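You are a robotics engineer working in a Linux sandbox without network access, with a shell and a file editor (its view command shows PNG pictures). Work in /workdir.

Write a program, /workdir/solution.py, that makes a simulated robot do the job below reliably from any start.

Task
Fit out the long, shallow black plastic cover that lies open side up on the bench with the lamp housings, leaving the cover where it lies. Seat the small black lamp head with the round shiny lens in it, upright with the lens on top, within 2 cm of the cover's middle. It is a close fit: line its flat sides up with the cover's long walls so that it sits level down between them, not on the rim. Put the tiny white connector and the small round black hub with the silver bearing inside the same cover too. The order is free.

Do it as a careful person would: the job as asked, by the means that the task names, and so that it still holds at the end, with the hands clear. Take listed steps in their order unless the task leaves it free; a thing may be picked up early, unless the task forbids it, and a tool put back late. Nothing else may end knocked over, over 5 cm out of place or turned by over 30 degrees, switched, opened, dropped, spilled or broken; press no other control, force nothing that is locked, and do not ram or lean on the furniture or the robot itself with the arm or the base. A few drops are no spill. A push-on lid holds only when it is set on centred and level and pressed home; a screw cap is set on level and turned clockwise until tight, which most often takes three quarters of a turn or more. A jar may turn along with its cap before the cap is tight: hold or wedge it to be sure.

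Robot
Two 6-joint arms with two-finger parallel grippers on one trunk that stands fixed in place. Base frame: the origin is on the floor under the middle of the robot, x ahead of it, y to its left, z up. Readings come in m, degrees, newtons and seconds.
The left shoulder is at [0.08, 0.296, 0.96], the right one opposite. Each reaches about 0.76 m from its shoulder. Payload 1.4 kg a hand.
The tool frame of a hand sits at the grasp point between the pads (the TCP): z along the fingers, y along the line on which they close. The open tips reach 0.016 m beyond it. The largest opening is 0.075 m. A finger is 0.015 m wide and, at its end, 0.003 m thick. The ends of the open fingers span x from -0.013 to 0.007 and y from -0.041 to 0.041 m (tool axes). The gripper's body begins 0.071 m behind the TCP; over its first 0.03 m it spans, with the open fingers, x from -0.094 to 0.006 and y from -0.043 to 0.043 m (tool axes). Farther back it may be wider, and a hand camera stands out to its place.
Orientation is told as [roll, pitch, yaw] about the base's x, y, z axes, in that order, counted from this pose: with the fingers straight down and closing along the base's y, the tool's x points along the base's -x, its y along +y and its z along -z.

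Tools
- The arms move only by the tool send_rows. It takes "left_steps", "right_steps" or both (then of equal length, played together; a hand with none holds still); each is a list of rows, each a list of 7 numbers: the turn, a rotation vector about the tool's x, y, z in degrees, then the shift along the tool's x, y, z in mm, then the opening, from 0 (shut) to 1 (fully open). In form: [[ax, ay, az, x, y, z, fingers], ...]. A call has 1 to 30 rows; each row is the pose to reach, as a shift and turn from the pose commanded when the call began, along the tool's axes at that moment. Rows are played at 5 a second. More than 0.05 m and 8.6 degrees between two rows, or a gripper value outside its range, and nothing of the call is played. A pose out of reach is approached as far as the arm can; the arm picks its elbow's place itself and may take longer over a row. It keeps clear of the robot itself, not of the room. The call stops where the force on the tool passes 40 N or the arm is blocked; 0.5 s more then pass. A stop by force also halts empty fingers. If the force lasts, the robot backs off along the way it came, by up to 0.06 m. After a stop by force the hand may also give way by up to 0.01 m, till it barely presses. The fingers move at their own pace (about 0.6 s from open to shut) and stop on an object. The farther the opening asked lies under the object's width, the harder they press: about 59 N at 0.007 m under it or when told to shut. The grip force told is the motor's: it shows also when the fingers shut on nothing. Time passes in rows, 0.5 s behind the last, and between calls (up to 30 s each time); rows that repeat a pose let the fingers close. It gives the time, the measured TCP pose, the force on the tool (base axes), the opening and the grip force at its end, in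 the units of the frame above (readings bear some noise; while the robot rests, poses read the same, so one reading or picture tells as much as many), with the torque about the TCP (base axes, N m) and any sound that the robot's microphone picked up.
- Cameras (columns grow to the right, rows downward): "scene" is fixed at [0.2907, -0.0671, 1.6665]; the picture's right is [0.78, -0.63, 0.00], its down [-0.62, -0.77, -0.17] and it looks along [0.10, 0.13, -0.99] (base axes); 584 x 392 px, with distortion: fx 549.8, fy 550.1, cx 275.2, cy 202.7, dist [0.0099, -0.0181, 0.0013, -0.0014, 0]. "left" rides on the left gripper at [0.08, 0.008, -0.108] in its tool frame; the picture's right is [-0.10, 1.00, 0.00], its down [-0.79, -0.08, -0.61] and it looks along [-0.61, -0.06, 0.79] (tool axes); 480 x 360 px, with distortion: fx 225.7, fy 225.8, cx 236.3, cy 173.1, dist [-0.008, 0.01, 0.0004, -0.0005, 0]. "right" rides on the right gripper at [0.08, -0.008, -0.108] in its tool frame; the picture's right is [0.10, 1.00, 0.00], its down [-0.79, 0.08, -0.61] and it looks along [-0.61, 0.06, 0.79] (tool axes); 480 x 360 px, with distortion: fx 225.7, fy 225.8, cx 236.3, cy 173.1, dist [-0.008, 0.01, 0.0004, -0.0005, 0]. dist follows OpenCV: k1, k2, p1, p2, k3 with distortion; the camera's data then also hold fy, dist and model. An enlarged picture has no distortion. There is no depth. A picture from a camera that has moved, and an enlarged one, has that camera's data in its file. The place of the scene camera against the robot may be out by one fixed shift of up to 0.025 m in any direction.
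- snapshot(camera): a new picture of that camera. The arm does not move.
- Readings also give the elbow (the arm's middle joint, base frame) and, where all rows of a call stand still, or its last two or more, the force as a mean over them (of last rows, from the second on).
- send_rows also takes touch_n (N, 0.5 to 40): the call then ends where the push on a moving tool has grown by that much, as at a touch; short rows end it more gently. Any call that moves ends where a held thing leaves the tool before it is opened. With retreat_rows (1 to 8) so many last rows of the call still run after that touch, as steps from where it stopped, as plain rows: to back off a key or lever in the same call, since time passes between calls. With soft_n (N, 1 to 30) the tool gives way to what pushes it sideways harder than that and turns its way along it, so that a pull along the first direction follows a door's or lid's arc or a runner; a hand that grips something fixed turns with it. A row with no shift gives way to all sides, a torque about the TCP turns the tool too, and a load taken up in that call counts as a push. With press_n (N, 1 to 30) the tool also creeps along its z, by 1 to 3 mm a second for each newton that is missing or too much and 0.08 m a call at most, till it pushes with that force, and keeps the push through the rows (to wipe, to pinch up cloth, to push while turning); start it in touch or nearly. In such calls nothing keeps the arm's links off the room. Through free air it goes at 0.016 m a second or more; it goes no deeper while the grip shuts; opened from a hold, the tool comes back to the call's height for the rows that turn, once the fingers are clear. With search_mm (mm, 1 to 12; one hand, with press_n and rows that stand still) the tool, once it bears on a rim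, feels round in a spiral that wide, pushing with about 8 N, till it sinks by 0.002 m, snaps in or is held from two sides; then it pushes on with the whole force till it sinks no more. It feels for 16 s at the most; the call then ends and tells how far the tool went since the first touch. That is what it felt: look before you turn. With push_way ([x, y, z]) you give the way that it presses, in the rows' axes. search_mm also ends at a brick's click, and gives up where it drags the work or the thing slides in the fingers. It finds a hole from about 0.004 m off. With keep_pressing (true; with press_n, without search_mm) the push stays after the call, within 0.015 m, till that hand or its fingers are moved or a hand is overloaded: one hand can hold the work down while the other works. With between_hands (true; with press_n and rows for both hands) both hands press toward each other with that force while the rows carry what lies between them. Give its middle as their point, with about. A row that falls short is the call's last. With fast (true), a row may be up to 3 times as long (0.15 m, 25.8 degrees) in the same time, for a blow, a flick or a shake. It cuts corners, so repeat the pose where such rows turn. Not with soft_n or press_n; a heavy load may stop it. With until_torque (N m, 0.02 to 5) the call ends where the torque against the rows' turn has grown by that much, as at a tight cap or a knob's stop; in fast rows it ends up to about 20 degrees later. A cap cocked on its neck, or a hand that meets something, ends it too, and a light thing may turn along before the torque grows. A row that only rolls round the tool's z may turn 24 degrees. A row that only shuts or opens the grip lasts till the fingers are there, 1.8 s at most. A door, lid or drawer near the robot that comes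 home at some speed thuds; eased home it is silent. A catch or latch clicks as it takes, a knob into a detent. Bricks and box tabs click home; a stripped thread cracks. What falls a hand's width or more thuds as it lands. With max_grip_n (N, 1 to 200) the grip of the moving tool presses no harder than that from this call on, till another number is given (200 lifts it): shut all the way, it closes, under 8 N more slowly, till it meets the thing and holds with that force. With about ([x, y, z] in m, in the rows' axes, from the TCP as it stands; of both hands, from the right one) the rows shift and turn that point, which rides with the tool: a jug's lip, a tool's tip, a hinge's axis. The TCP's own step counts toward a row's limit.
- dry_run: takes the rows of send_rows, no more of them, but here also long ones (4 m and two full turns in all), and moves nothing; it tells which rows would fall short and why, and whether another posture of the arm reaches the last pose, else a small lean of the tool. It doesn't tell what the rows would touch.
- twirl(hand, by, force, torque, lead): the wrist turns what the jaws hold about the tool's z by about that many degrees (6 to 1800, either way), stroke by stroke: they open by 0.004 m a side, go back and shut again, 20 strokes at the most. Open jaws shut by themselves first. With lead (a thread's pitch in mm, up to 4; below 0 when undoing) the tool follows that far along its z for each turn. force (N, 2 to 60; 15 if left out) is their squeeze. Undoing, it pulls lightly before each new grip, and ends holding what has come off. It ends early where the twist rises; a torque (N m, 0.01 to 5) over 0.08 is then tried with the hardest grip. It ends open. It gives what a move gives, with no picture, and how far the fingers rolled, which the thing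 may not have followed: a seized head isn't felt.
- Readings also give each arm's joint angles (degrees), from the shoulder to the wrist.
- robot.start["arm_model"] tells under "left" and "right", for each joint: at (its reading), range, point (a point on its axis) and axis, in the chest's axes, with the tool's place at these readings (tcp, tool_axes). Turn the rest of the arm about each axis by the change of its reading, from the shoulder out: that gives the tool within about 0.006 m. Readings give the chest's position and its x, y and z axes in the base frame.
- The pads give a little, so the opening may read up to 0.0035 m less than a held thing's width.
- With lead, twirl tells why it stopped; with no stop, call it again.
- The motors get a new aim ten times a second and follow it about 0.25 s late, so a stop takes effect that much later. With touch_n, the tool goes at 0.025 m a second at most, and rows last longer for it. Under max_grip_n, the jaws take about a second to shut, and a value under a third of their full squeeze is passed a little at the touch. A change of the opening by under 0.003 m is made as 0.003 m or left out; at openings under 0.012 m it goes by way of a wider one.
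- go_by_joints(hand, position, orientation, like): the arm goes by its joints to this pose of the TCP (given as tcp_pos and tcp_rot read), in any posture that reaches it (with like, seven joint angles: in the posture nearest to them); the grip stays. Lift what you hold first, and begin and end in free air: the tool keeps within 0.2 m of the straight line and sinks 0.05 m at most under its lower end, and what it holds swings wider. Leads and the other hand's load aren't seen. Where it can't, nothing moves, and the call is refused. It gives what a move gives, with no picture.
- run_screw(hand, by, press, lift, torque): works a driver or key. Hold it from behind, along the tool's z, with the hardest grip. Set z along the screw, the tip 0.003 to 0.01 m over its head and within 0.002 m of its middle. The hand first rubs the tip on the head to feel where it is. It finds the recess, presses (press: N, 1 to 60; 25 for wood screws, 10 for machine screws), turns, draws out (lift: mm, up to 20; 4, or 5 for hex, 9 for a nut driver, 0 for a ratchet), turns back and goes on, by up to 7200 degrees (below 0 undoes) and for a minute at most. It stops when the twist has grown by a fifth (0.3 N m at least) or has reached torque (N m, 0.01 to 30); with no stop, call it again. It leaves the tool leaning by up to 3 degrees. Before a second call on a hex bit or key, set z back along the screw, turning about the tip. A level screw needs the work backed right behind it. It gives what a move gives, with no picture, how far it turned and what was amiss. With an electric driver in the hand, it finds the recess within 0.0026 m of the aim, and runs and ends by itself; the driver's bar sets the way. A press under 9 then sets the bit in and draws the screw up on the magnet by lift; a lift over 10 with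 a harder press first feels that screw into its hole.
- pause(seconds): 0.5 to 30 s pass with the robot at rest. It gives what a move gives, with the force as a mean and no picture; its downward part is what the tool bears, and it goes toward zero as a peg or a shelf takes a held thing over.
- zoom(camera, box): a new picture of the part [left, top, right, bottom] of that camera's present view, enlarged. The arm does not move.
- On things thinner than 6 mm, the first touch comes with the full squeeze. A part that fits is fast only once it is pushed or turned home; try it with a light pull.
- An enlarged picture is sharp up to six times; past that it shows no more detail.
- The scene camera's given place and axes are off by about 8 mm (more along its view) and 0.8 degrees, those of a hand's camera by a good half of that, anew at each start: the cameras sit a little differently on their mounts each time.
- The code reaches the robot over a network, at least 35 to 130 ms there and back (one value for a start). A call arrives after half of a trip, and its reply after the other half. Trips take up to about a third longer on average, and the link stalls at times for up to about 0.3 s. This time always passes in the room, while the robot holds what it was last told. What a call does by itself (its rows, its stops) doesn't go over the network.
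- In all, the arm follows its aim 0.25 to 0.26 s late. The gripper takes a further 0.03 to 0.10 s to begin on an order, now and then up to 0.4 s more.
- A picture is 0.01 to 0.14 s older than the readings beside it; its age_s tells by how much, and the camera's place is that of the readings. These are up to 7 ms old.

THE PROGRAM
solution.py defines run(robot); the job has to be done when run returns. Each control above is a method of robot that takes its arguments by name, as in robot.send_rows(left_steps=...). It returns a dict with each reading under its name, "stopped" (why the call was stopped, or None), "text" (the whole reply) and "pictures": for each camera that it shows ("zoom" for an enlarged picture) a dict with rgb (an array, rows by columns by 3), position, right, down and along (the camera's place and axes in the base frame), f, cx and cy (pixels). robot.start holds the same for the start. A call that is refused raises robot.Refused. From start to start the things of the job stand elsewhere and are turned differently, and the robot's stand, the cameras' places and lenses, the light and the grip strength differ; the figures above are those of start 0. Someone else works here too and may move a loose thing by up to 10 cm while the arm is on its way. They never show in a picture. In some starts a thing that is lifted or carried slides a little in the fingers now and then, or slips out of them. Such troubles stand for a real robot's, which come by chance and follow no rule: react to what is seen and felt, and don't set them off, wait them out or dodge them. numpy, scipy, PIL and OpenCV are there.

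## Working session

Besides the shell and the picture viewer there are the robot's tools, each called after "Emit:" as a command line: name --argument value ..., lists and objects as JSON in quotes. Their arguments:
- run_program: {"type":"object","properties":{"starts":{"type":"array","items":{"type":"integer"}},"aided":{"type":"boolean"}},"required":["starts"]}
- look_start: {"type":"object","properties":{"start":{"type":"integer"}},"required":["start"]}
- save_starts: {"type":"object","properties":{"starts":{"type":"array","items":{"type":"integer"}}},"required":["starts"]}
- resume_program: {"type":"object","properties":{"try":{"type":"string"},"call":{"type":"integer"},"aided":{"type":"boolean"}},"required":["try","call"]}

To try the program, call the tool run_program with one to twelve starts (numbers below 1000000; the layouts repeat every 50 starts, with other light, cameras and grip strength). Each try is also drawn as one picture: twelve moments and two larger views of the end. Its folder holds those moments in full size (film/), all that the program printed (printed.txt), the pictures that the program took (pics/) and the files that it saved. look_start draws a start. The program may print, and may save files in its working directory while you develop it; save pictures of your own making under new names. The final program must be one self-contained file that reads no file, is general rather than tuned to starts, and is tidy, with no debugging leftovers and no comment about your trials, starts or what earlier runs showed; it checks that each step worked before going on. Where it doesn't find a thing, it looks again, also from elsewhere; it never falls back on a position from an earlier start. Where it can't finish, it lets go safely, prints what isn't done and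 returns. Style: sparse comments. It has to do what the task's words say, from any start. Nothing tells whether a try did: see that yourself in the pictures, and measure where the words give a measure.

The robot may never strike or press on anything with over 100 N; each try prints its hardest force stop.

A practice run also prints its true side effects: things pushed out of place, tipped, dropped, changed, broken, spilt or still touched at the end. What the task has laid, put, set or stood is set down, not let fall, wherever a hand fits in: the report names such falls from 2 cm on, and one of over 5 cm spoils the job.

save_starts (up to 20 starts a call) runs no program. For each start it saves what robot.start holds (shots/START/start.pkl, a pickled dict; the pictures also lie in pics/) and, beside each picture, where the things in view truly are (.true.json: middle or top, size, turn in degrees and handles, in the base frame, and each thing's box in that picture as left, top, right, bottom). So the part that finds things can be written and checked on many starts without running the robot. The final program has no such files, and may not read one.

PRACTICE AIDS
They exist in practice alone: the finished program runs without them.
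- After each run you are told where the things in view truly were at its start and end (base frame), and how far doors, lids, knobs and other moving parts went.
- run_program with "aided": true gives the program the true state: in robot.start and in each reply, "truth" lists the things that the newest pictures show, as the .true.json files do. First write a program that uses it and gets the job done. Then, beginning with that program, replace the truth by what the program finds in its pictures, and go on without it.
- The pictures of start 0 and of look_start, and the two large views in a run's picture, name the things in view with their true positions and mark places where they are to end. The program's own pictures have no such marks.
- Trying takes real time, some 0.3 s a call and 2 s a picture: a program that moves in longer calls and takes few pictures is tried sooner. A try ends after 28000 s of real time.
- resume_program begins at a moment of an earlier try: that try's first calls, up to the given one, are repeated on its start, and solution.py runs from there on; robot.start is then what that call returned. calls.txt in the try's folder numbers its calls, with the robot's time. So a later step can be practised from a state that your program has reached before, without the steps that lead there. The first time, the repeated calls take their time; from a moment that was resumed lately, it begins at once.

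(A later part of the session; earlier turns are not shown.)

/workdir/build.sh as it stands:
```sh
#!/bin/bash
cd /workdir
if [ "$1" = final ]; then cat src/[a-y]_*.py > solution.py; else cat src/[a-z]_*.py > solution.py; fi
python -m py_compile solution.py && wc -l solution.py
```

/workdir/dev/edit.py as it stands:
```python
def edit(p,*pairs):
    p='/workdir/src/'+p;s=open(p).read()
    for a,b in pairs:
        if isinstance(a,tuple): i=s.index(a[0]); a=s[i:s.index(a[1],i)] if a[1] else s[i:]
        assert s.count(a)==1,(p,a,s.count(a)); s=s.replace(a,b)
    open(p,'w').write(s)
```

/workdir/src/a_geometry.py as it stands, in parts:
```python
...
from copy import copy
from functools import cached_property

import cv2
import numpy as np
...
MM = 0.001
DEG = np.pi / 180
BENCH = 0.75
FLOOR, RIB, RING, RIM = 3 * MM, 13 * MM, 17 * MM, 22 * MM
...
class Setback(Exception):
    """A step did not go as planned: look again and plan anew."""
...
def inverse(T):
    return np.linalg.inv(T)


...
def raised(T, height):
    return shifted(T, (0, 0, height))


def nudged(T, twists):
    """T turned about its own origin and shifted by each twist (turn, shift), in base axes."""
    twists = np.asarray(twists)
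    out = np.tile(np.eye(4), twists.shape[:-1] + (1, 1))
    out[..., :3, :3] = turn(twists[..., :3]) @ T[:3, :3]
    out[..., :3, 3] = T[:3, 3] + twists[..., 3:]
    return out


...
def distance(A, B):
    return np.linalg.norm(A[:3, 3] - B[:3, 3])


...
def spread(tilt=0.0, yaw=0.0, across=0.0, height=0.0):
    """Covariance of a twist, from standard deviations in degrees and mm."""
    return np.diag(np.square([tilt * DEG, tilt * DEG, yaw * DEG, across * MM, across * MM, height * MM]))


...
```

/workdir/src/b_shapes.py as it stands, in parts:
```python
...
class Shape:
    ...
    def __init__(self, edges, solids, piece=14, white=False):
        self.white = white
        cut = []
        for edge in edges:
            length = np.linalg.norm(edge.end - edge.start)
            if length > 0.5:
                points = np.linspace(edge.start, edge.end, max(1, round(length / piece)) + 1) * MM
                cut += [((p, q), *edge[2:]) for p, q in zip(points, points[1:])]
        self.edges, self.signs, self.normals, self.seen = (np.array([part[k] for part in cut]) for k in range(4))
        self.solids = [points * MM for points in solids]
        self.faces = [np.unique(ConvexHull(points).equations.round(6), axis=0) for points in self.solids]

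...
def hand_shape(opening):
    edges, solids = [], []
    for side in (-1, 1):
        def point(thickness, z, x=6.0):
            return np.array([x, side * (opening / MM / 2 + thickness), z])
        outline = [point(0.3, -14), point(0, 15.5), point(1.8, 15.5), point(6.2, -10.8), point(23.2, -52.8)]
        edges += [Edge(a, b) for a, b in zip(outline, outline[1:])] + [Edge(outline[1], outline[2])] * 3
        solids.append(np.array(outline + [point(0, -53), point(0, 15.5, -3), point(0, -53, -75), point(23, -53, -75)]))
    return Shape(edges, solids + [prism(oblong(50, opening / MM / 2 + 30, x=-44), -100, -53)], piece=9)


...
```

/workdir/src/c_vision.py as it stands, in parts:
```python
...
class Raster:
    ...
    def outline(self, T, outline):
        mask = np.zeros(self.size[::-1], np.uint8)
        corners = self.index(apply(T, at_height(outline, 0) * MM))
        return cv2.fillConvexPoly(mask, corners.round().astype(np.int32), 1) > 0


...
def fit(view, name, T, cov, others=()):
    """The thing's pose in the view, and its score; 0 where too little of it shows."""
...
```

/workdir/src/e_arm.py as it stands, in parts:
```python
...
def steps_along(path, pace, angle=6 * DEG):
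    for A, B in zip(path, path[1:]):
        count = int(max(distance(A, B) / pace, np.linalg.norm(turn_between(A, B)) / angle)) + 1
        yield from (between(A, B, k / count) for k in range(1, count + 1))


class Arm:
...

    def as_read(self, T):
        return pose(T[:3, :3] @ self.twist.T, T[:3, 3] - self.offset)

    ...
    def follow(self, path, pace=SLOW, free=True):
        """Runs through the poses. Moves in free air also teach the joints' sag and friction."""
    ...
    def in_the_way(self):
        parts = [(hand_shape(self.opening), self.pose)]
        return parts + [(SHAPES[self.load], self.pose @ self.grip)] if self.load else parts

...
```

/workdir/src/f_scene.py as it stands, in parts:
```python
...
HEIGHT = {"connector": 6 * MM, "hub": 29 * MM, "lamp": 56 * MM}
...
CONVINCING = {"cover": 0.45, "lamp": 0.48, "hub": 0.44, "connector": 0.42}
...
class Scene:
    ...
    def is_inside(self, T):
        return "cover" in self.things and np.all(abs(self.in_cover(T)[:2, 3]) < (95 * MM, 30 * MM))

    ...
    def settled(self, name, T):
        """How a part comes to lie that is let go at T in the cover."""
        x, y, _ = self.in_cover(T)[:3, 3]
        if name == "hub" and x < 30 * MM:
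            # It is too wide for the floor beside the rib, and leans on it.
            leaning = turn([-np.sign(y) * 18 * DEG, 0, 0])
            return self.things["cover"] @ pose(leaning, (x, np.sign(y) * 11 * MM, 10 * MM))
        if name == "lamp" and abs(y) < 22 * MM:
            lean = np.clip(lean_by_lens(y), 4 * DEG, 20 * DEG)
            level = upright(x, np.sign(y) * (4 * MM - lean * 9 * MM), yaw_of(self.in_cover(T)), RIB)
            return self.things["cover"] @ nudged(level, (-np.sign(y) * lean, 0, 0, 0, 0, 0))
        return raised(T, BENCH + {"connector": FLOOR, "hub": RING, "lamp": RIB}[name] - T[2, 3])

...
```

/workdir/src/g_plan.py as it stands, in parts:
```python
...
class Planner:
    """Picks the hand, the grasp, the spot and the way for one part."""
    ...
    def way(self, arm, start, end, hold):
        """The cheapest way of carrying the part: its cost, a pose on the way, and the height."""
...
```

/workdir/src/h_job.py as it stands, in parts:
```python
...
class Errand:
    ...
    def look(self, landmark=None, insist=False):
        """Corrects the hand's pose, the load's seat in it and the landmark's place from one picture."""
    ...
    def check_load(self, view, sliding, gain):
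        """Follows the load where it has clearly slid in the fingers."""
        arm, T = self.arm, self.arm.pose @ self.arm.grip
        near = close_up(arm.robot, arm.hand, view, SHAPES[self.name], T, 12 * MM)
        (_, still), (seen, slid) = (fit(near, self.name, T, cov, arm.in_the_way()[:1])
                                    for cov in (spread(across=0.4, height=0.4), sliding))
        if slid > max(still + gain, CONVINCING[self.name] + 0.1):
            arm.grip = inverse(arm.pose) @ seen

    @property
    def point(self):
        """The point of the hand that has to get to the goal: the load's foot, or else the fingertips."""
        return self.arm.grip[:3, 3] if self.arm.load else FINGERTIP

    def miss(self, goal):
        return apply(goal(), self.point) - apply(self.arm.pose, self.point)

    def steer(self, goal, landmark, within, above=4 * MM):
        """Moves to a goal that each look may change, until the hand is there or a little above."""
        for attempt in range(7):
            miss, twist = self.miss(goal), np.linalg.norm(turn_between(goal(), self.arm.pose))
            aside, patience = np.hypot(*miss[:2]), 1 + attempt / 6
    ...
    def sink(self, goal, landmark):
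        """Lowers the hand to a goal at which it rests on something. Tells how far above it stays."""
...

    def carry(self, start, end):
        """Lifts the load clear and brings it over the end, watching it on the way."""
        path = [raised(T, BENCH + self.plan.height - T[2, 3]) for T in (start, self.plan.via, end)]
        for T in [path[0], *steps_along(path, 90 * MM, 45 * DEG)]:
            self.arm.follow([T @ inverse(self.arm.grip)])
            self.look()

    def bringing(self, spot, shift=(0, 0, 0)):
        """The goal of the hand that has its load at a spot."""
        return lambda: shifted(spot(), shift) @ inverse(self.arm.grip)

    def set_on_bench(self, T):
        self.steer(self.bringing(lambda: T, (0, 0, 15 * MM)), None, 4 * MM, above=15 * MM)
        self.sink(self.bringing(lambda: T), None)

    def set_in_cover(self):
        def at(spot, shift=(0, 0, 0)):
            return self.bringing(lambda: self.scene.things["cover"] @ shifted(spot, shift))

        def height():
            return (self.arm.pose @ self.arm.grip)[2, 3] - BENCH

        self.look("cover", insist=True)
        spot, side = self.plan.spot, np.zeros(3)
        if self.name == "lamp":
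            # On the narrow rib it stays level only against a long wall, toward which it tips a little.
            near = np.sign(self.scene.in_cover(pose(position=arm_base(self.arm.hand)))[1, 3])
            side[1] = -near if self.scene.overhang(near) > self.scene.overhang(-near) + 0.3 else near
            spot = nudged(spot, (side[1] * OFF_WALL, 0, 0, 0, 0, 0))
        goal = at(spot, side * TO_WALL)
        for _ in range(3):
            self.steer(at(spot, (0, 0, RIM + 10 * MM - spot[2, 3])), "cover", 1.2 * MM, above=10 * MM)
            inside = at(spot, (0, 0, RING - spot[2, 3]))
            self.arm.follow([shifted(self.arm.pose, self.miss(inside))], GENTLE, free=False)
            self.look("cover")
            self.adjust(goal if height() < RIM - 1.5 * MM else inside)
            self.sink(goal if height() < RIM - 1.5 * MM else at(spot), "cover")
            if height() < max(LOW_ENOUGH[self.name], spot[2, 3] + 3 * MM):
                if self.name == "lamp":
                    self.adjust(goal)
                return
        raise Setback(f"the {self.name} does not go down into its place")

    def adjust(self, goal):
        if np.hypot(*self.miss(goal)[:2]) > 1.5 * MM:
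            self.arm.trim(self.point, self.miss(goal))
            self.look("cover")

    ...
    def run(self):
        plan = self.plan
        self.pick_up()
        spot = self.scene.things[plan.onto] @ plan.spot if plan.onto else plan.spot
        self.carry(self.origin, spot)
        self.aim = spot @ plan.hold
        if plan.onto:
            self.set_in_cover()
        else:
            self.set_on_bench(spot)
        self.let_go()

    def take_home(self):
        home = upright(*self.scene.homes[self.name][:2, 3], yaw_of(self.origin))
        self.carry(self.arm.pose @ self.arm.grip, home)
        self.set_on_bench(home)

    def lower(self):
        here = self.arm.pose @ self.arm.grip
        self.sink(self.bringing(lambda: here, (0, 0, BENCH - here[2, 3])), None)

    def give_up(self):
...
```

```bash
cd /workdir; cat > /tmp/e3.py <<'EOF'
import sys; sys.path.append('dev')
from edit import edit
edit('h_job.py',
("""        (_, still), (seen, slid) = (fit(near, self.name, T, cov, arm.in_the_way()[:1])
                                    for cov in (spread(across=0.4, height=0.4), sliding))
        if slid > max(still + gain, CONVINCING[self.name] + 0.1):
            arm.grip = inverse(arm.pose) @ seen
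""","""
        def slid(drop, cov):
            return fit(near, self.name, raised(T, -drop), cov, arm.in_the_way()[:1])

        (_, still), (seen, score) = slid(0, spread(across=0.4, height=0.4)), slid(0, sliding)
        if max(still, score) < 0.6 and self.name != "connector":
            drops = np.arange(-8 * MM, 0.6 * HEIGHT[self.name], 8 * MM)
            far = max((slid(drop, spread(tilt=1, yaw=1, across=1.5, height=3)) for drop in drops), key=second)
            if far[1] > max(still, score) + 0.15:
                seen, score = far
        if score > max(still + gain, CONVINCING[self.name] + 0.1):
            arm.grip = inverse(arm.pose) @ seen
"""),
("""    def carry(self, start, end):
        \"\"\"Lifts the load clear and brings it over the end, watching it on the way.\"\"\"
        path = [raised(T, BENCH + self.plan.height - T[2, 3]) for T in (start, self.plan.via, end)]
        for T in [path[0], *steps_along(path, 90 * MM, 45 * DEG)]:
            self.arm.follow([T @ inverse(self.arm.grip)])
            self.look()
""","""    def bring(self, T):
        \"\"\"Moves the load to T. Tells how far it has slid in the fingers on the way.\"\"\"
        grip = self.arm.grip
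        self.arm.follow([T @ inverse(grip)])
        self.look()
        return distance(grip, self.arm.grip)

    def lift(self):
        if self.bring(aloft(self.origin, self.plan.height)) > 12 * MM and not self.scene.is_inside(self.origin):
            raise Setback(f"the {self.name} has slid in the fingers")

    def carry(self, stops, height):
        \"\"\"Brings the load along above the stops, and lifts it again wherever it hangs too low.\"\"\"
        path = [aloft(T, height) for T in stops]
        for here, there in pairwise([path[0], *steps_along(path, 70 * MM, 45 * DEG)]):
            if self.arm.load_height < height - 8 * MM:
                self.bring(here)
            self.bring(there)
"""),
("""        def height():
            return (self.arm.pose @ self.arm.grip)[2, 3] - BENCH

""",""),
("""            self.adjust(goal if height() < RIM - 1.5 * MM else inside)
            self.sink(goal if height() < RIM - 1.5 * MM else at(spot), "cover")
            if height() < max(""","""            self.adjust(goal if self.arm.load_height < RIM - 1.5 * MM else inside)
            self.sink(goal if self.arm.load_height < RIM - 1.5 * MM else at(spot), "cover")
            if self.arm.load_height < max("""),
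("""        self.carry(self.origin, spot)
""","""        self.lift()
        self.carry([self.origin, plan.via, spot], plan.height)
"""),
("""        self.carry(self.arm.pose @ self.arm.grip, home)
        self.set_on_bench(home)
""","""        arm, hold = self.arm, inverse(self.arm.grip)
        here = arm.pose @ arm.grip
        if distance(aloft(here, 0), home) > 25 * MM:
            _, via, height = Planner(self.scene, self.name).way(arm, arm.pose, home @ hold, hold)
            self.carry([here, via, home], height)
        self.set_on_bench(home)
"""),
("""        here = self.arm.pose @ self.arm.grip
        self.sink(self.bringing(lambda: here, (0, 0, BENCH - here[2, 3])), None)
""","""        below = aloft(self.arm.pose @ self.arm.grip, 0)
        self.sink(self.bringing(lambda: below), None)
"""))
edit('a_geometry.py',("from functools import cached_property\n","from functools import cached_property\nfrom itertools import pairwise\n"),
("""def nudged(T, twists):""","""def aloft(T, height):
    \"\"\"T moved straight up or down to that height over the bench.\"\"\"
    return raised(T, BENCH + height - T[2, 3])


def nudged(T, twists):"""))
edit('e_arm.py',("""    def as_read(self, T):""","""    @property
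    def load_height(self):
        return (self.pose @ self.grip)[2, 3] - BENCH

    def as_read(self, T):"""),
("for A, B in zip(path, path[1:]):","for A, B in pairwise(path):"))
edit('f_scene.py',("""raised(T, BENCH + {"connector": FLOOR, "hub": RING, "lamp": RIB}[name] - T[2, 3])""","""aloft(T, {"connector": FLOOR, "hub": RING, "lamp": RIB}[name])"""))
edit('b_shapes.py',("zip(points, points[1:])","pairwise(points)"),("zip(outline, outline[1:])","pairwise(outline)"))
EOF
python /tmp/e3.py; ./build.sh; grep -n "^ *19[0-9]\|^ *17[5-9]\|^ *18[0-9]" runs/031_start177/calls.txt | head -12; head -3 runs/031_start177/calls.txt
```

```text
1742 solution.py
175:175 196.5 s zoom
176:176 198.1 s send_rows
177:177 198.2 s snapshot
178:178 198.6 s zoom
179:179 201.1 s send_rows
180:180 201.2 s snapshot
181:181 201.6 s zoom
182:182 203.1 s send_rows
183:183 203.2 s snapshot
184:184 203.5 s zoom
185:185 205.5 s send_rows
186:186 205.6 s snapshot
1 2.6 s send_rows
2 3.4 s go_by_joints
3 5.6 s send_rows
```

```bash
cd /workdir && ./build.sh && wc -l solution.py && cat src/h_job.py
```

```text
1742 solution.py
1742 solution.py
# ---------------------------------------------------------------- the job

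MOST_ERRANDS = 16
TO_WALL, OFF_WALL = 7 * MM, 4 * DEG
# The height from which a part may be let go in the cover.
LOW_ENOUGH = {"connector": 16 * MM, "hub": 20 * MM, "lamp": 18.5 * MM}
TRUE_ENOUGH = {"connector": 5 * DEG, "hub": 3 * DEG, "lamp": 2.2 * DEG}


class Errand:
    """One part taken by one hand to one place."""

    def __init__(self, scene, plan):
        self.scene, self.plan, self.arm, self.name = scene, plan, plan.arm, plan.name
        self.grip, self.surveyed, self.origin = GRIPS[plan.name], dict(scene.things), None
        self.aim = scene.things[plan.name] @ plan.hold

    def look(self, landmark=None, insist=False):
        """Corrects the hand's pose, the load's seat in it and the landmark's place from one picture."""
        view = self.arm.look(self.scene.bench, self.scene.shapes())
        if landmark:
            leeway = spread(yaw=0.3, across=0.6) if landmark == "cover" else self.scene.leeway(landmark)
            wider = leeway + spread(yaw=1, across=2) if landmark == "cover" else self.scene.leeway(landmark, 3)
            score = self.sight(view, landmark, self.surveyed[landmark], [leeway, wider])
            # The hand and its load may hide most of the cover.
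            if score < (0.33 * insist if landmark == "cover" else CONVINCING[landmark]):
                raise Setback(f"the {landmark} is not where it was")
        # The connector has no room to slide, and its white is lost against a light background.
        if self.arm.load in ("hub", "lamp"):
            self.check_load(view, spread(across=1, height=4), gain=0.1)

    def sight(self, view, name, T, leeways):
        """Looks for a thing near T, and farther from it unless it is plainly there. Tells its score."""
        near = view if name == "cover" else close_up(self.arm.robot, self.arm.hand, view, SHAPES[name], T, 20 * MM)
        doubt, fits = recentred(view.doubt, T[:3, 3] - view.eye), []
        for leeway in leeways:
            seen, score = fit(near, name, T, leeway + doubt, self.arm.in_the_way() + self.scene.shapes(but=name))
            fits.append((score - 0.04 * len(fits), seen, leeway))
            if score > 0.62:
                break
        score, seen, leeway = max(fits, key=first)
        if score >= CONVINCING[name]:
            # The surprise is shared between the thing and the camera, by how unsure each was.
            surprise = np.r_[turn_between(T, seen), seen[:3, 3] - T[:3, 3]]
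            self.scene.things[name] = nudged(T, leeway @ np.linalg.solve(leeway + doubt, surprise))
            view.T = self.scene.things[name] @ inverse(seen) @ view.T
            self.arm.correct(view.T @ inverse(self.arm.mount))
        return max(score, 0.0)

    def check_load(self, view, sliding, gain):
        """Follows the load where it has clearly slid in the fingers."""
        arm, T = self.arm, self.arm.pose @ self.arm.grip
        near = close_up(arm.robot, arm.hand, view, SHAPES[self.name], T, 12 * MM)

        def slid(drop, cov):
            return fit(near, self.name, raised(T, -drop), cov, arm.in_the_way()[:1])

        (_, still), (seen, score) = slid(0, spread(across=0.4, height=0.4)), slid(0, sliding)
        if max(still, score) < 0.6 and self.name != "connector":
            drops = np.arange(-8 * MM, 0.6 * HEIGHT[self.name], 8 * MM)
            far = max((slid(drop, spread(tilt=1, yaw=1, across=1.5, height=3)) for drop in drops), key=second)
            if far[1] > max(still, score) + 0.15:
                seen, score = far
        if score > max(still + gain, CONVINCING[self.name] + 0.1):
            arm.grip = inverse(arm.pose) @ seen

    @property
    def point(self):
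        """The point of the hand that has to get to the goal: the load's foot, or else the fingertips."""
        return self.arm.grip[:3, 3] if self.arm.load else FINGERTIP

    def miss(self, goal):
        return apply(goal(), self.point) - apply(self.arm.pose, self.point)

    def steer(self, goal, landmark, within, above=4 * MM):
        """Moves to a goal that each look may change, until the hand is there or a little above."""
        for attempt in range(7):
            miss, twist = self.miss(goal), np.linalg.norm(turn_between(goal(), self.arm.pose))
            aside, patience = np.hypot(*miss[:2]), 1 + attempt / 6
            if attempt > 2 and aside > 15 * MM:
                break
            on_level = -above < miss[2] / patience < 3 * MM
            if aside > 6 * MM or (attempt < 3 and twist > TRUE_ENOUGH[self.name]) or not on_level:
                self.arm.follow([goal()], free=attempt == 0)
            elif aside > within * patience:
                self.arm.trim(self.point, miss)
            else:
                return
            self.look(landmark)
        raise Setback(f"the {self.arm.hand} hand does not get to its place")

    def sink(self, goal, landmark):
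        """Lowers the hand to a goal at which it rests on something. Tells how far above it stays."""
        for push in (1.5 * MM, 4 * MM):
            self.arm.follow([shifted(self.arm.pose, self.miss(goal) - (0, 0, push))], GENTLE, free=False)
            self.look(landmark)
            if self.miss(goal)[2] > -1.5 * MM:
                break
        return -self.miss(goal)[2]

    def pick_up(self):
        arm, name, things = self.arm, self.name, self.scene.things

        def goal(height=0.0):
            return lambda: backed_off(arm, things[name] @ self.plan.hold, height, things[name][:3, 2])

        arm.swing_to(arm.azimuth_of(goal()()))
        opening = self.grip.opening + extra_width(name, self.plan.hold)
        arm.set_jaws(opening)
        self.look()
        arm.follow([goal(HOVER)()], BRISK)
        self.look(name)
        self.steer(goal(HEIGHT[name] - self.grip.tips + 15 * MM), name, 2.5 * MM, above=10 * MM)
        if self.grip.tips:
            self.steer(goal(), name, 2 * MM)
        else:
            self.steer(goal(5 * MM), name, 1.2 * MM, above=3 * MM)
            if self.sink(goal(), name) > 4.5 * MM:
                raise Setback(f"the fingers do not get down to the {name}")
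            arm.relax()
            # Fingers that shut fast would flick it away.
            for force in (2, 6):
                arm.set_jaws(0, max_grip_n=force)
        arm.set_jaws(0, max_grip_n=self.grip.force)
        if not self.grip.sound[0] < arm.opening < self.grip.sound[1]:
            arm.set_jaws(opening)
            raise Setback(f"the fingers get no sound grip on the {name}")
        # The closing fingers square and centre the part.
        self.origin = things.pop(name)
        seat = (inverse(arm.pose) @ self.origin)[:3, 3] * (1, 0, 1)
        arm.load, arm.grip = name, pose(self.plan.hold[:3, :3].T, seat)
        from_cover = self.scene.is_inside(self.origin)
        if not from_cover:
            self.scene.homes[name] = self.origin
        view = arm.look(self.scene.bench, self.scene.shapes())
        self.check_load(view, spread(across=2.5, height=3 if from_cover else 0.5), gain=0.04)

    def bring(self, T):
        """Moves the load to T. Tells how far it has slid in the fingers on the way."""
        grip = self.arm.grip
        self.arm.follow([T @ inverse(grip)])
        self.look()
        return distance(grip, self.arm.grip)

    def lift(self):
        if self.bring(aloft(self.origin, self.plan.height)) > 12 * MM and not self.scene.is_inside(self.origin):
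            raise Setback(f"the {self.name} has slid in the fingers")

    def carry(self, stops, height):
        """Brings the load along above the stops, and lifts it again wherever it hangs too low."""
        path = [aloft(T, height) for T in stops]
        for here, there in pairwise([path[0], *steps_along(path, 70 * MM, 45 * DEG)]):
            if self.arm.load_height < height - 8 * MM:
                self.bring(here)
            self.bring(there)

    def bringing(self, spot, shift=(0, 0, 0)):
        """The goal of the hand that has its load at a spot."""
        return lambda: shifted(spot(), shift) @ inverse(self.arm.grip)

    def set_on_bench(self, T):
        self.steer(self.bringing(lambda: T, (0, 0, 15 * MM)), None, 4 * MM, above=15 * MM)
        self.sink(self.bringing(lambda: T), None)

    def set_in_cover(self):
        def at(spot, shift=(0, 0, 0)):
            return self.bringing(lambda: self.scene.things["cover"] @ shifted(spot, shift))

        self.look("cover", insist=True)
        spot, side = self.plan.spot, np.zeros(3)
        if self.name == "lamp":
            # On the narrow rib it stays level only against a long wall, toward which it tips a little.
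            near = np.sign(self.scene.in_cover(pose(position=arm_base(self.arm.hand)))[1, 3])
            side[1] = -near if self.scene.overhang(near) > self.scene.overhang(-near) + 0.3 else near
            spot = nudged(spot, (side[1] * OFF_WALL, 0, 0, 0, 0, 0))
        goal = at(spot, side * TO_WALL)
        for _ in range(3):
            self.steer(at(spot, (0, 0, RIM + 10 * MM - spot[2, 3])), "cover", 1.2 * MM, above=10 * MM)
            inside = at(spot, (0, 0, RING - spot[2, 3]))
            self.arm.follow([shifted(self.arm.pose, self.miss(inside))], GENTLE, free=False)
            self.look("cover")
            self.adjust(goal if self.arm.load_height < RIM - 1.5 * MM else inside)
            self.sink(goal if self.arm.load_height < RIM - 1.5 * MM else at(spot), "cover")
            if self.arm.load_height < max(LOW_ENOUGH[self.name], spot[2, 3] + 3 * MM):
                if self.name == "lamp":
                    self.adjust(goal)
                return
        raise Setback(f"the {self.name} does not go down into its place")

    def adjust(self, goal):
        if np.hypot(*self.miss(goal)[:2]) > 1.5 * MM:
            self.arm.trim(self.point, self.miss(goal))
            self.look("cover")

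    def let_go(self):
        arm = self.arm
        self.scene.things[self.name] = arm.pose @ arm.grip
        arm.load = None
        if self.name != "lamp":
            arm.relax()
        arm.set_jaws(arm.opening + self.grip.release)

    def run(self):
        plan = self.plan
        self.pick_up()
        spot = self.scene.things[plan.onto] @ plan.spot if plan.onto else plan.spot
        self.lift()
        self.carry([self.origin, plan.via, spot], plan.height)
        self.aim = spot @ plan.hold
        if plan.onto:
            self.set_in_cover()
        else:
            self.set_on_bench(spot)
        self.let_go()

    def take_home(self):
        home = upright(*self.scene.homes[self.name][:2, 3], yaw_of(self.origin))
        arm, hold = self.arm, inverse(self.arm.grip)
        here = arm.pose @ arm.grip
        if distance(aloft(here, 0), home) > 25 * MM:
            _, via, height = Planner(self.scene, self.name).way(arm, arm.pose, home @ hold, hold)
            self.carry([here, via, home], height)
        self.set_on_bench(home)

    def lower(self):
        below = aloft(self.arm.pose @ self.arm.grip, 0)
        self.sink(self.bringing(lambda: below), None)

    def give_up(self):
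        """Takes a part that is still in the hand back to its place on the bench, or at least sets it down."""
        arm = self.arm
        self.scene.mishaps.append(self.aim)
        at_home = arm.load and self.name in self.scene.homes and succeeds(arm.robot, self.take_home)
        if arm.load and not at_home:
            succeeds(arm.robot, self.lower)
        if arm.load:
            succeeds(arm.robot, self.let_go)

    def withdraw(self):
        arm, scene, name = self.arm, self.scene, self.name
        if arm.pose[2, 3] < BENCH + 0.1:
            arm.follow([backed_off(arm, arm.pose, height) for height in (45 * MM, 70 * MM)])
            if name in scene.things and self.origin is not None and scene.is_inside(scene.things[name]):
                scene.things[name] = scene.settled(name, scene.things[name])
                leeways = [NEARLY[name] + spread(tilt=k, across=k, height=k / 2) for k in (3, 7)]
                self.sight(arm.look(scene.bench, scene.shapes()), name, scene.things[name], leeways)
        arm.park()


def succeeds(robot, action, tries=1):
    """Tells whether the action went through, and prints why where it did not."""
    for _ in range(tries):
        try:
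            action()
            return True
        except (Setback, robot.Refused, ValueError, cv2.error) as trouble:
            print(trouble)
    return False


class Job:
    def __init__(self, robot):
        self.robot, self.scene, self.arms = robot, Scene(robot), [Arm(robot, hand) for hand in SIDE]

    def left_to_do(self):
        return [name for name in PARTS if not self.scene.is_done(name)]

    def look_round(self, azimuths):
        """Sees the housings, and whatever the scene camera missed, from above the bench."""
        scene = self.scene
        for arm in self.arms:
            for azimuth in azimuths:
                arm.swing_to(azimuth * DEG * -SIDE[arm.hand])
                view = arm.look(scene.bench, scene.shapes())
                scene.housings.add(view, scene.bench, arm.hidden_in(view, scene.shapes()))
                if scene.missing():
                    sharp = mosaic(self.robot, arm.hand, 2)
                    sharp.T = view.T
                    for name in scene.missing():
                        scene.update(sharp, name, arm.in_the_way())
            arm.park()

    def prepare(self):
        for arm in self.arms:
            arm.park()
            arm.calibrate()
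        self.scene.survey()
        self.look_round((10, 40))

    def choose(self):
        if self.scene.missing():
            succeeds(self.robot, lambda: self.look_round((-15, 10, 35, 55)), tries=2)
        names = [name for name in self.left_to_do() if name in self.scene.things]
        return next_plan(self.scene, self.arms, names) if "cover" in self.scene.things else None

    def work(self):
        robot, scene = self.robot, self.scene
        for _ in range(MOST_ERRANDS):
            plan = self.left_to_do() and self.choose()
            if not plan:
                return
            errand = Errand(scene, plan)
            if not succeeds(robot, errand.run):
                errand.give_up()
            succeeds(robot, errand.withdraw, tries=3)
            scene.survey()
            if plan.name == "lamp" and scene.is_inside(scene.things.get("lamp", pose())):
                # It cannot be quite level on the rib, so each round asks for a little less.
                scene.level_enough = min(scene.level_enough + 1 * DEG, 10 * DEG)


def run(robot):
    job = Job(robot)
    if succeeds(robot, job.prepare, tries=2):
        succeeds(robot, job.work, tries=2)
    print("not done: " + ", ".join(job.left_to_do()) if job.left_to_do() else "done")
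```

```bash
cd /workdir && cat src/e_arm.py && cat dev/sm.sh && cat build.sh
```

```text
# ---------------------------------------------------------------- the arms

BRISK, SLOW, GENTLE = 28 * MM, 14 * MM, 5 * MM
# The height of the fingertips on a part, its width, the range of openings that is a sound grip on it,
# the opening before it is taken, how much wider the jaws go to let go of it, and their force.
Grip = namedtuple("Grip", "tips width sound opening release force")
GRIPS = {"lamp": Grip(26 * MM, 56 * MM, (54 * MM, 57.3 * MM), 75 * MM, 12 * MM, 40),
         "hub": Grip(14.5 * MM, 31 * MM, (27.5 * MM, 34 * MM), 52 * MM, 13 * MM, 30),
         "connector": Grip(0.0, 12 * MM, (4 * MM, 19 * MM), 24 * MM, 8 * MM, 10)}


def steps_along(path, pace, angle=6 * DEG):
    for A, B in pairwise(path):
        count = int(max(distance(A, B) / pace, np.linalg.norm(turn_between(A, B)) / angle)) + 1
        yield from (between(A, B, k / count) for k in range(1, count + 1))


class Arm:
    """Moves one hand to poses in the bench's map, whatever its motors read."""

    def __init__(self, robot, hand):
        self.robot, self.hand = robot, hand
        self.take_reading(robot.start)
        self.command = self.read
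        self.mount = self.mount_as_read = inverse(self.read) @ View.of(robot.start["pictures"][hand]).T
        self.twist, self.offset = np.eye(3), np.zeros(3)
        self.doubt = spread(tilt=3.5, yaw=3.5, across=14, height=12)
        # Each joint's command must lead by its sag, and by its friction in the way that it moves.
        self.sag, self.way = np.zeros(6), np.zeros(6)
        self.friction = np.array([0.2, 0.8, 0.35, 0.18, 0.18, 0.18]) * DEG
        self.jaws = 1.0
        self.load = self.grip = None

    def take_reading(self, reply):
        roll, pitch, yaw = np.radians(reply[self.hand + "_tcp_rot"])
        self.read = tool_pose(reply[self.hand + "_tcp_pos"], yaw, -pitch, roll)
        self.opening = reply[self.hand + "_opening"]

    @property
    def pose(self):
        return pose(self.read[:3, :3] @ self.twist, self.read[:3, 3] + self.offset)

    @property
    def load_height(self):
        return (self.pose @ self.grip)[2, 3] - BENCH

    def as_read(self, T):
        return pose(T[:3, :3] @ self.twist.T, T[:3, 3] - self.offset)

    def joints(self, T):
        return joints_for(self.hand, T)[0]

    def strain(self, T):
        return strain(self.hand, self.as_read(T))

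    def station(self, azimuth, heading=0.0, lean=25 * DEG):
        """A pose high above everything on the bench."""
        position = arm_base(self.hand) + [0.3 * np.cos(azimuth), 0.3 * np.sin(azimuth), 0.06]
        return tool_pose(position, azimuth + heading, lean)

    def azimuth_of(self, T):
        x, y, _ = T[:3, 3] - arm_base(self.hand)
        return np.arctan2(y, x)

    def send(self, commands, **options):
        for k in range(0, len(commands), 30):
            batch = commands[k:k + 30]
            moves = [inverse(self.command) @ T for T in batch]
            rows = [[*Rotation.from_matrix(M[:3, :3]).as_rotvec(degrees=True).tolist(), *(M[:3, 3] / MM).tolist(),
                     float(self.jaws)] for M in moves]
            before = self.read
            reply = self.robot.send_rows(**{self.hand + "_steps": rows}, **options)
            self.take_reading(reply)
            way, angle = distance(before, self.read) / MM, np.linalg.norm(turn_between(before, self.read)) / DEG
            slip, drift = 0.2 + way / 200 + angle / 40, 1 + way / 30 + angle / 15
            self.doubt = self.doubt + spread(tilt=slip, yaw=slip, across=drift, height=0.7 * drift)
            self.command = self.read if reply["stopped"] else batch[-1]
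            self.check_grip()
            if reply["stopped"]:
                raise Setback(f"the {self.hand} arm stopped: {reply['stopped']}")

    def check_grip(self):
        if self.load and self.opening < 0.6 * GRIPS[self.load].sound[0]:
            lost, self.load = self.load, None
            raise Setback(f"the {lost} is not in the hand")

    def follow(self, path, pace=SLOW, free=True):
        """Runs through the poses. Moves in free air also teach the joints' sag and friction."""
        start = anchor = self.joints(self.read)
        lead, commands = self.joints(self.command) - start, [self.command]
        for T in steps_along([self.read] + [self.as_read(T) for T in path], pace):
            q = self.joints(T)
            moving = abs(q - anchor) > 0.08 * DEG
            self.way, anchor = np.where(moving, np.sign(q - anchor), self.way), np.where(moving, q, anchor)
            lead = np.where(moving, self.sag + self.way * self.friction, lead)
            commands.append(pose_for(self.hand, q + lead))
        self.send(list(steps_along(commands, 48 * MM, 8 * DEG)) + commands[-1:])
        if free:
            short = np.clip(q - self.joints(self.read), -0.8 * DEG, 0.8 * DEG) * (abs(anchor - start) > 0.5 * DEG)
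            self.sag += 0.4 * short
            self.friction[:2] = np.clip(self.friction + 0.15 * self.way * short, 0.1 * DEG, 1.2 * DEG)[:2]

    def trim(self, point, shift):
        """Moves a point of the hand a little sideways by the wrist alone, which sticks least."""
        q = self.joints(self.command)
        here, *there = (apply(pose_for(self.hand, q + 1e-3 * dq), point)[:2] for dq in [0, *np.eye(6)[3:5]])
        step = np.r_[0, 0, 0, np.linalg.solve(np.transpose(there - here) / 1e-3, shift[:2]), 0]
        way = np.where(abs(step) > 0.1 * DEG, np.sign(step), self.way)
        self.send([pose_for(self.hand, q + step + (way - self.way) * self.friction)] * 2)
        self.way = way

    def relax(self):
        """Stops pressing on whatever the hand touches, without moving."""
        self.way = np.zeros(6)
        self.send([pose_for(self.hand, self.joints(self.read) + self.sag)] * 2)

    def set_jaws(self, opening, **options):
        self.jaws = np.clip(opening / FULL_OPENING, 0, 1)
        self.send([self.command] * 5, **options)

    def swing_to(self, azimuth):
        here = self.azimuth_of(self.pose)
        count = int(abs(azimuth - here) / (15 * DEG)) + 2
        self.follow([self.station(a) for a in np.linspace(here, azimuth, count)], BRISK)

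    def park(self):
        """From a pose that is clear of the things, out of the scene camera's way."""
        aside = SIDE[self.hand] * 45 * DEG
        self.swing_to(aside)
        self.command = self.as_read(self.station(aside))
        reply = self.robot.go_by_joints(hand=self.hand, position=self.command[:3, 3].tolist(),
                                        orientation=np.degrees(angles_of(self.command)).tolist())
        self.take_reading(reply)

    def calibrate(self):
        """Finds how the camera sits on the hand from how it sees the fingers."""
        shots = []
        for opening in (0.0, FULL_OPENING / 2, FULL_OPENING):
            self.set_jaws(opening)
            view, shape = zoom(self.robot, self.hand, [125, 115, 355, 287]), hand_shape(self.opening)
            view.T = self.mount
            shots.append((view, shape, view.shows(shape.edges.mean(1), 5)))
        hand, score = search(lambda poses, blur: np.mean([edge_scores(*shot, poses, blur) for shot in shots], 0),
                             pose(), spread(tilt=0.2, yaw=0.2, across=4.5, height=4.5), trust=300)
        self.mount = inverse(hand) @ self.mount
        return score

    def in_the_way(self):
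        parts = [(hand_shape(self.opening), self.pose)]
        return parts + [(SHAPES[self.load], self.pose @ self.grip)] if self.load else parts

    def hidden_in(self, view, things=()):
        """The pixels of a hand picture that show the hand, its load or one of the things."""
        return grown(sum(view.silhouette(*part) for part in [*self.in_the_way(), *things]) > 0, 5)

    def look(self, bench, things):
        """A hand picture with its true pose; that pose also corrects the hand's own."""
        for _ in range(4):
            view = View.of(self.robot.snapshot(camera=self.hand)["pictures"][self.hand])
            if distance(view.T, self.read @ self.mount_as_read) < 2.5 * MM:
                break
            self.take_reading(self.robot.pause(seconds=1))
        view.T = self.pose @ self.mount
        arm = view.eye - self.pose[:3, 3]
        view.doubt = recentred(self.doubt, arm)
        if locate(view, bench, self.hidden_in(view, things)):
            self.correct(view.T @ inverse(self.mount))
            self.doubt = recentred(view.doubt, -arm)
        return view

    def correct(self, T):
        self.twist, self.offset = self.read[:3, :3].T @ T[:3, :3], T[:3, 3] - self.read[:3, 3]


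#!/bin/bash
# summary of runs: sm.sh 016
for d in /workdir/runs/$1_start*; do python - $d <<'PY'
import sys,re
d=sys.argv[1]; out=[]; end=[]
for l in open(d+'/log.txt'):
    w=l.split()
    if len(w)<2: continue
    if w[1]=='PLAN': out.append('%s/%s%s(%s)'%(w[2][:3],w[3][0],'' if 'cover' in w else '>relay',w[5]))
    elif w[1]=='LETGO' and w[2]=='lamp':
        m=re.search(r'tilt (\d+)',l); out.append('t'+(m.group(1) if m else '?'))
    elif w[1] in('PRINT','STOPPED','SOUND') and w[2]!='done': out.append('[%s %s]'%(w[0],' '.join(w[2:])[:70]))
    elif w[1]=='END' and w[2]!='cover' and 'tilt' in l:
        end.append(w[2][:3]+' '+re.sub(r'\s+',' ',l[l.index('tilt'):]).replace('[ ','[').replace(' ]',']').replace('. ',' ').replace('.]',']').strip())
    elif 'Error' in l: out.append(l.strip())
print(d.split('/')[-1],' '.join(out)); print('     ',' | '.join(end))
PY
done
#!/bin/bash
cd /workdir
if [ "$1" = final ]; then cat src/[a-y]_*.py > solution.py; else cat src/[a-z]_*.py > solution.py; fi
python -m py_compile solution.py && wc -l solution.py
```

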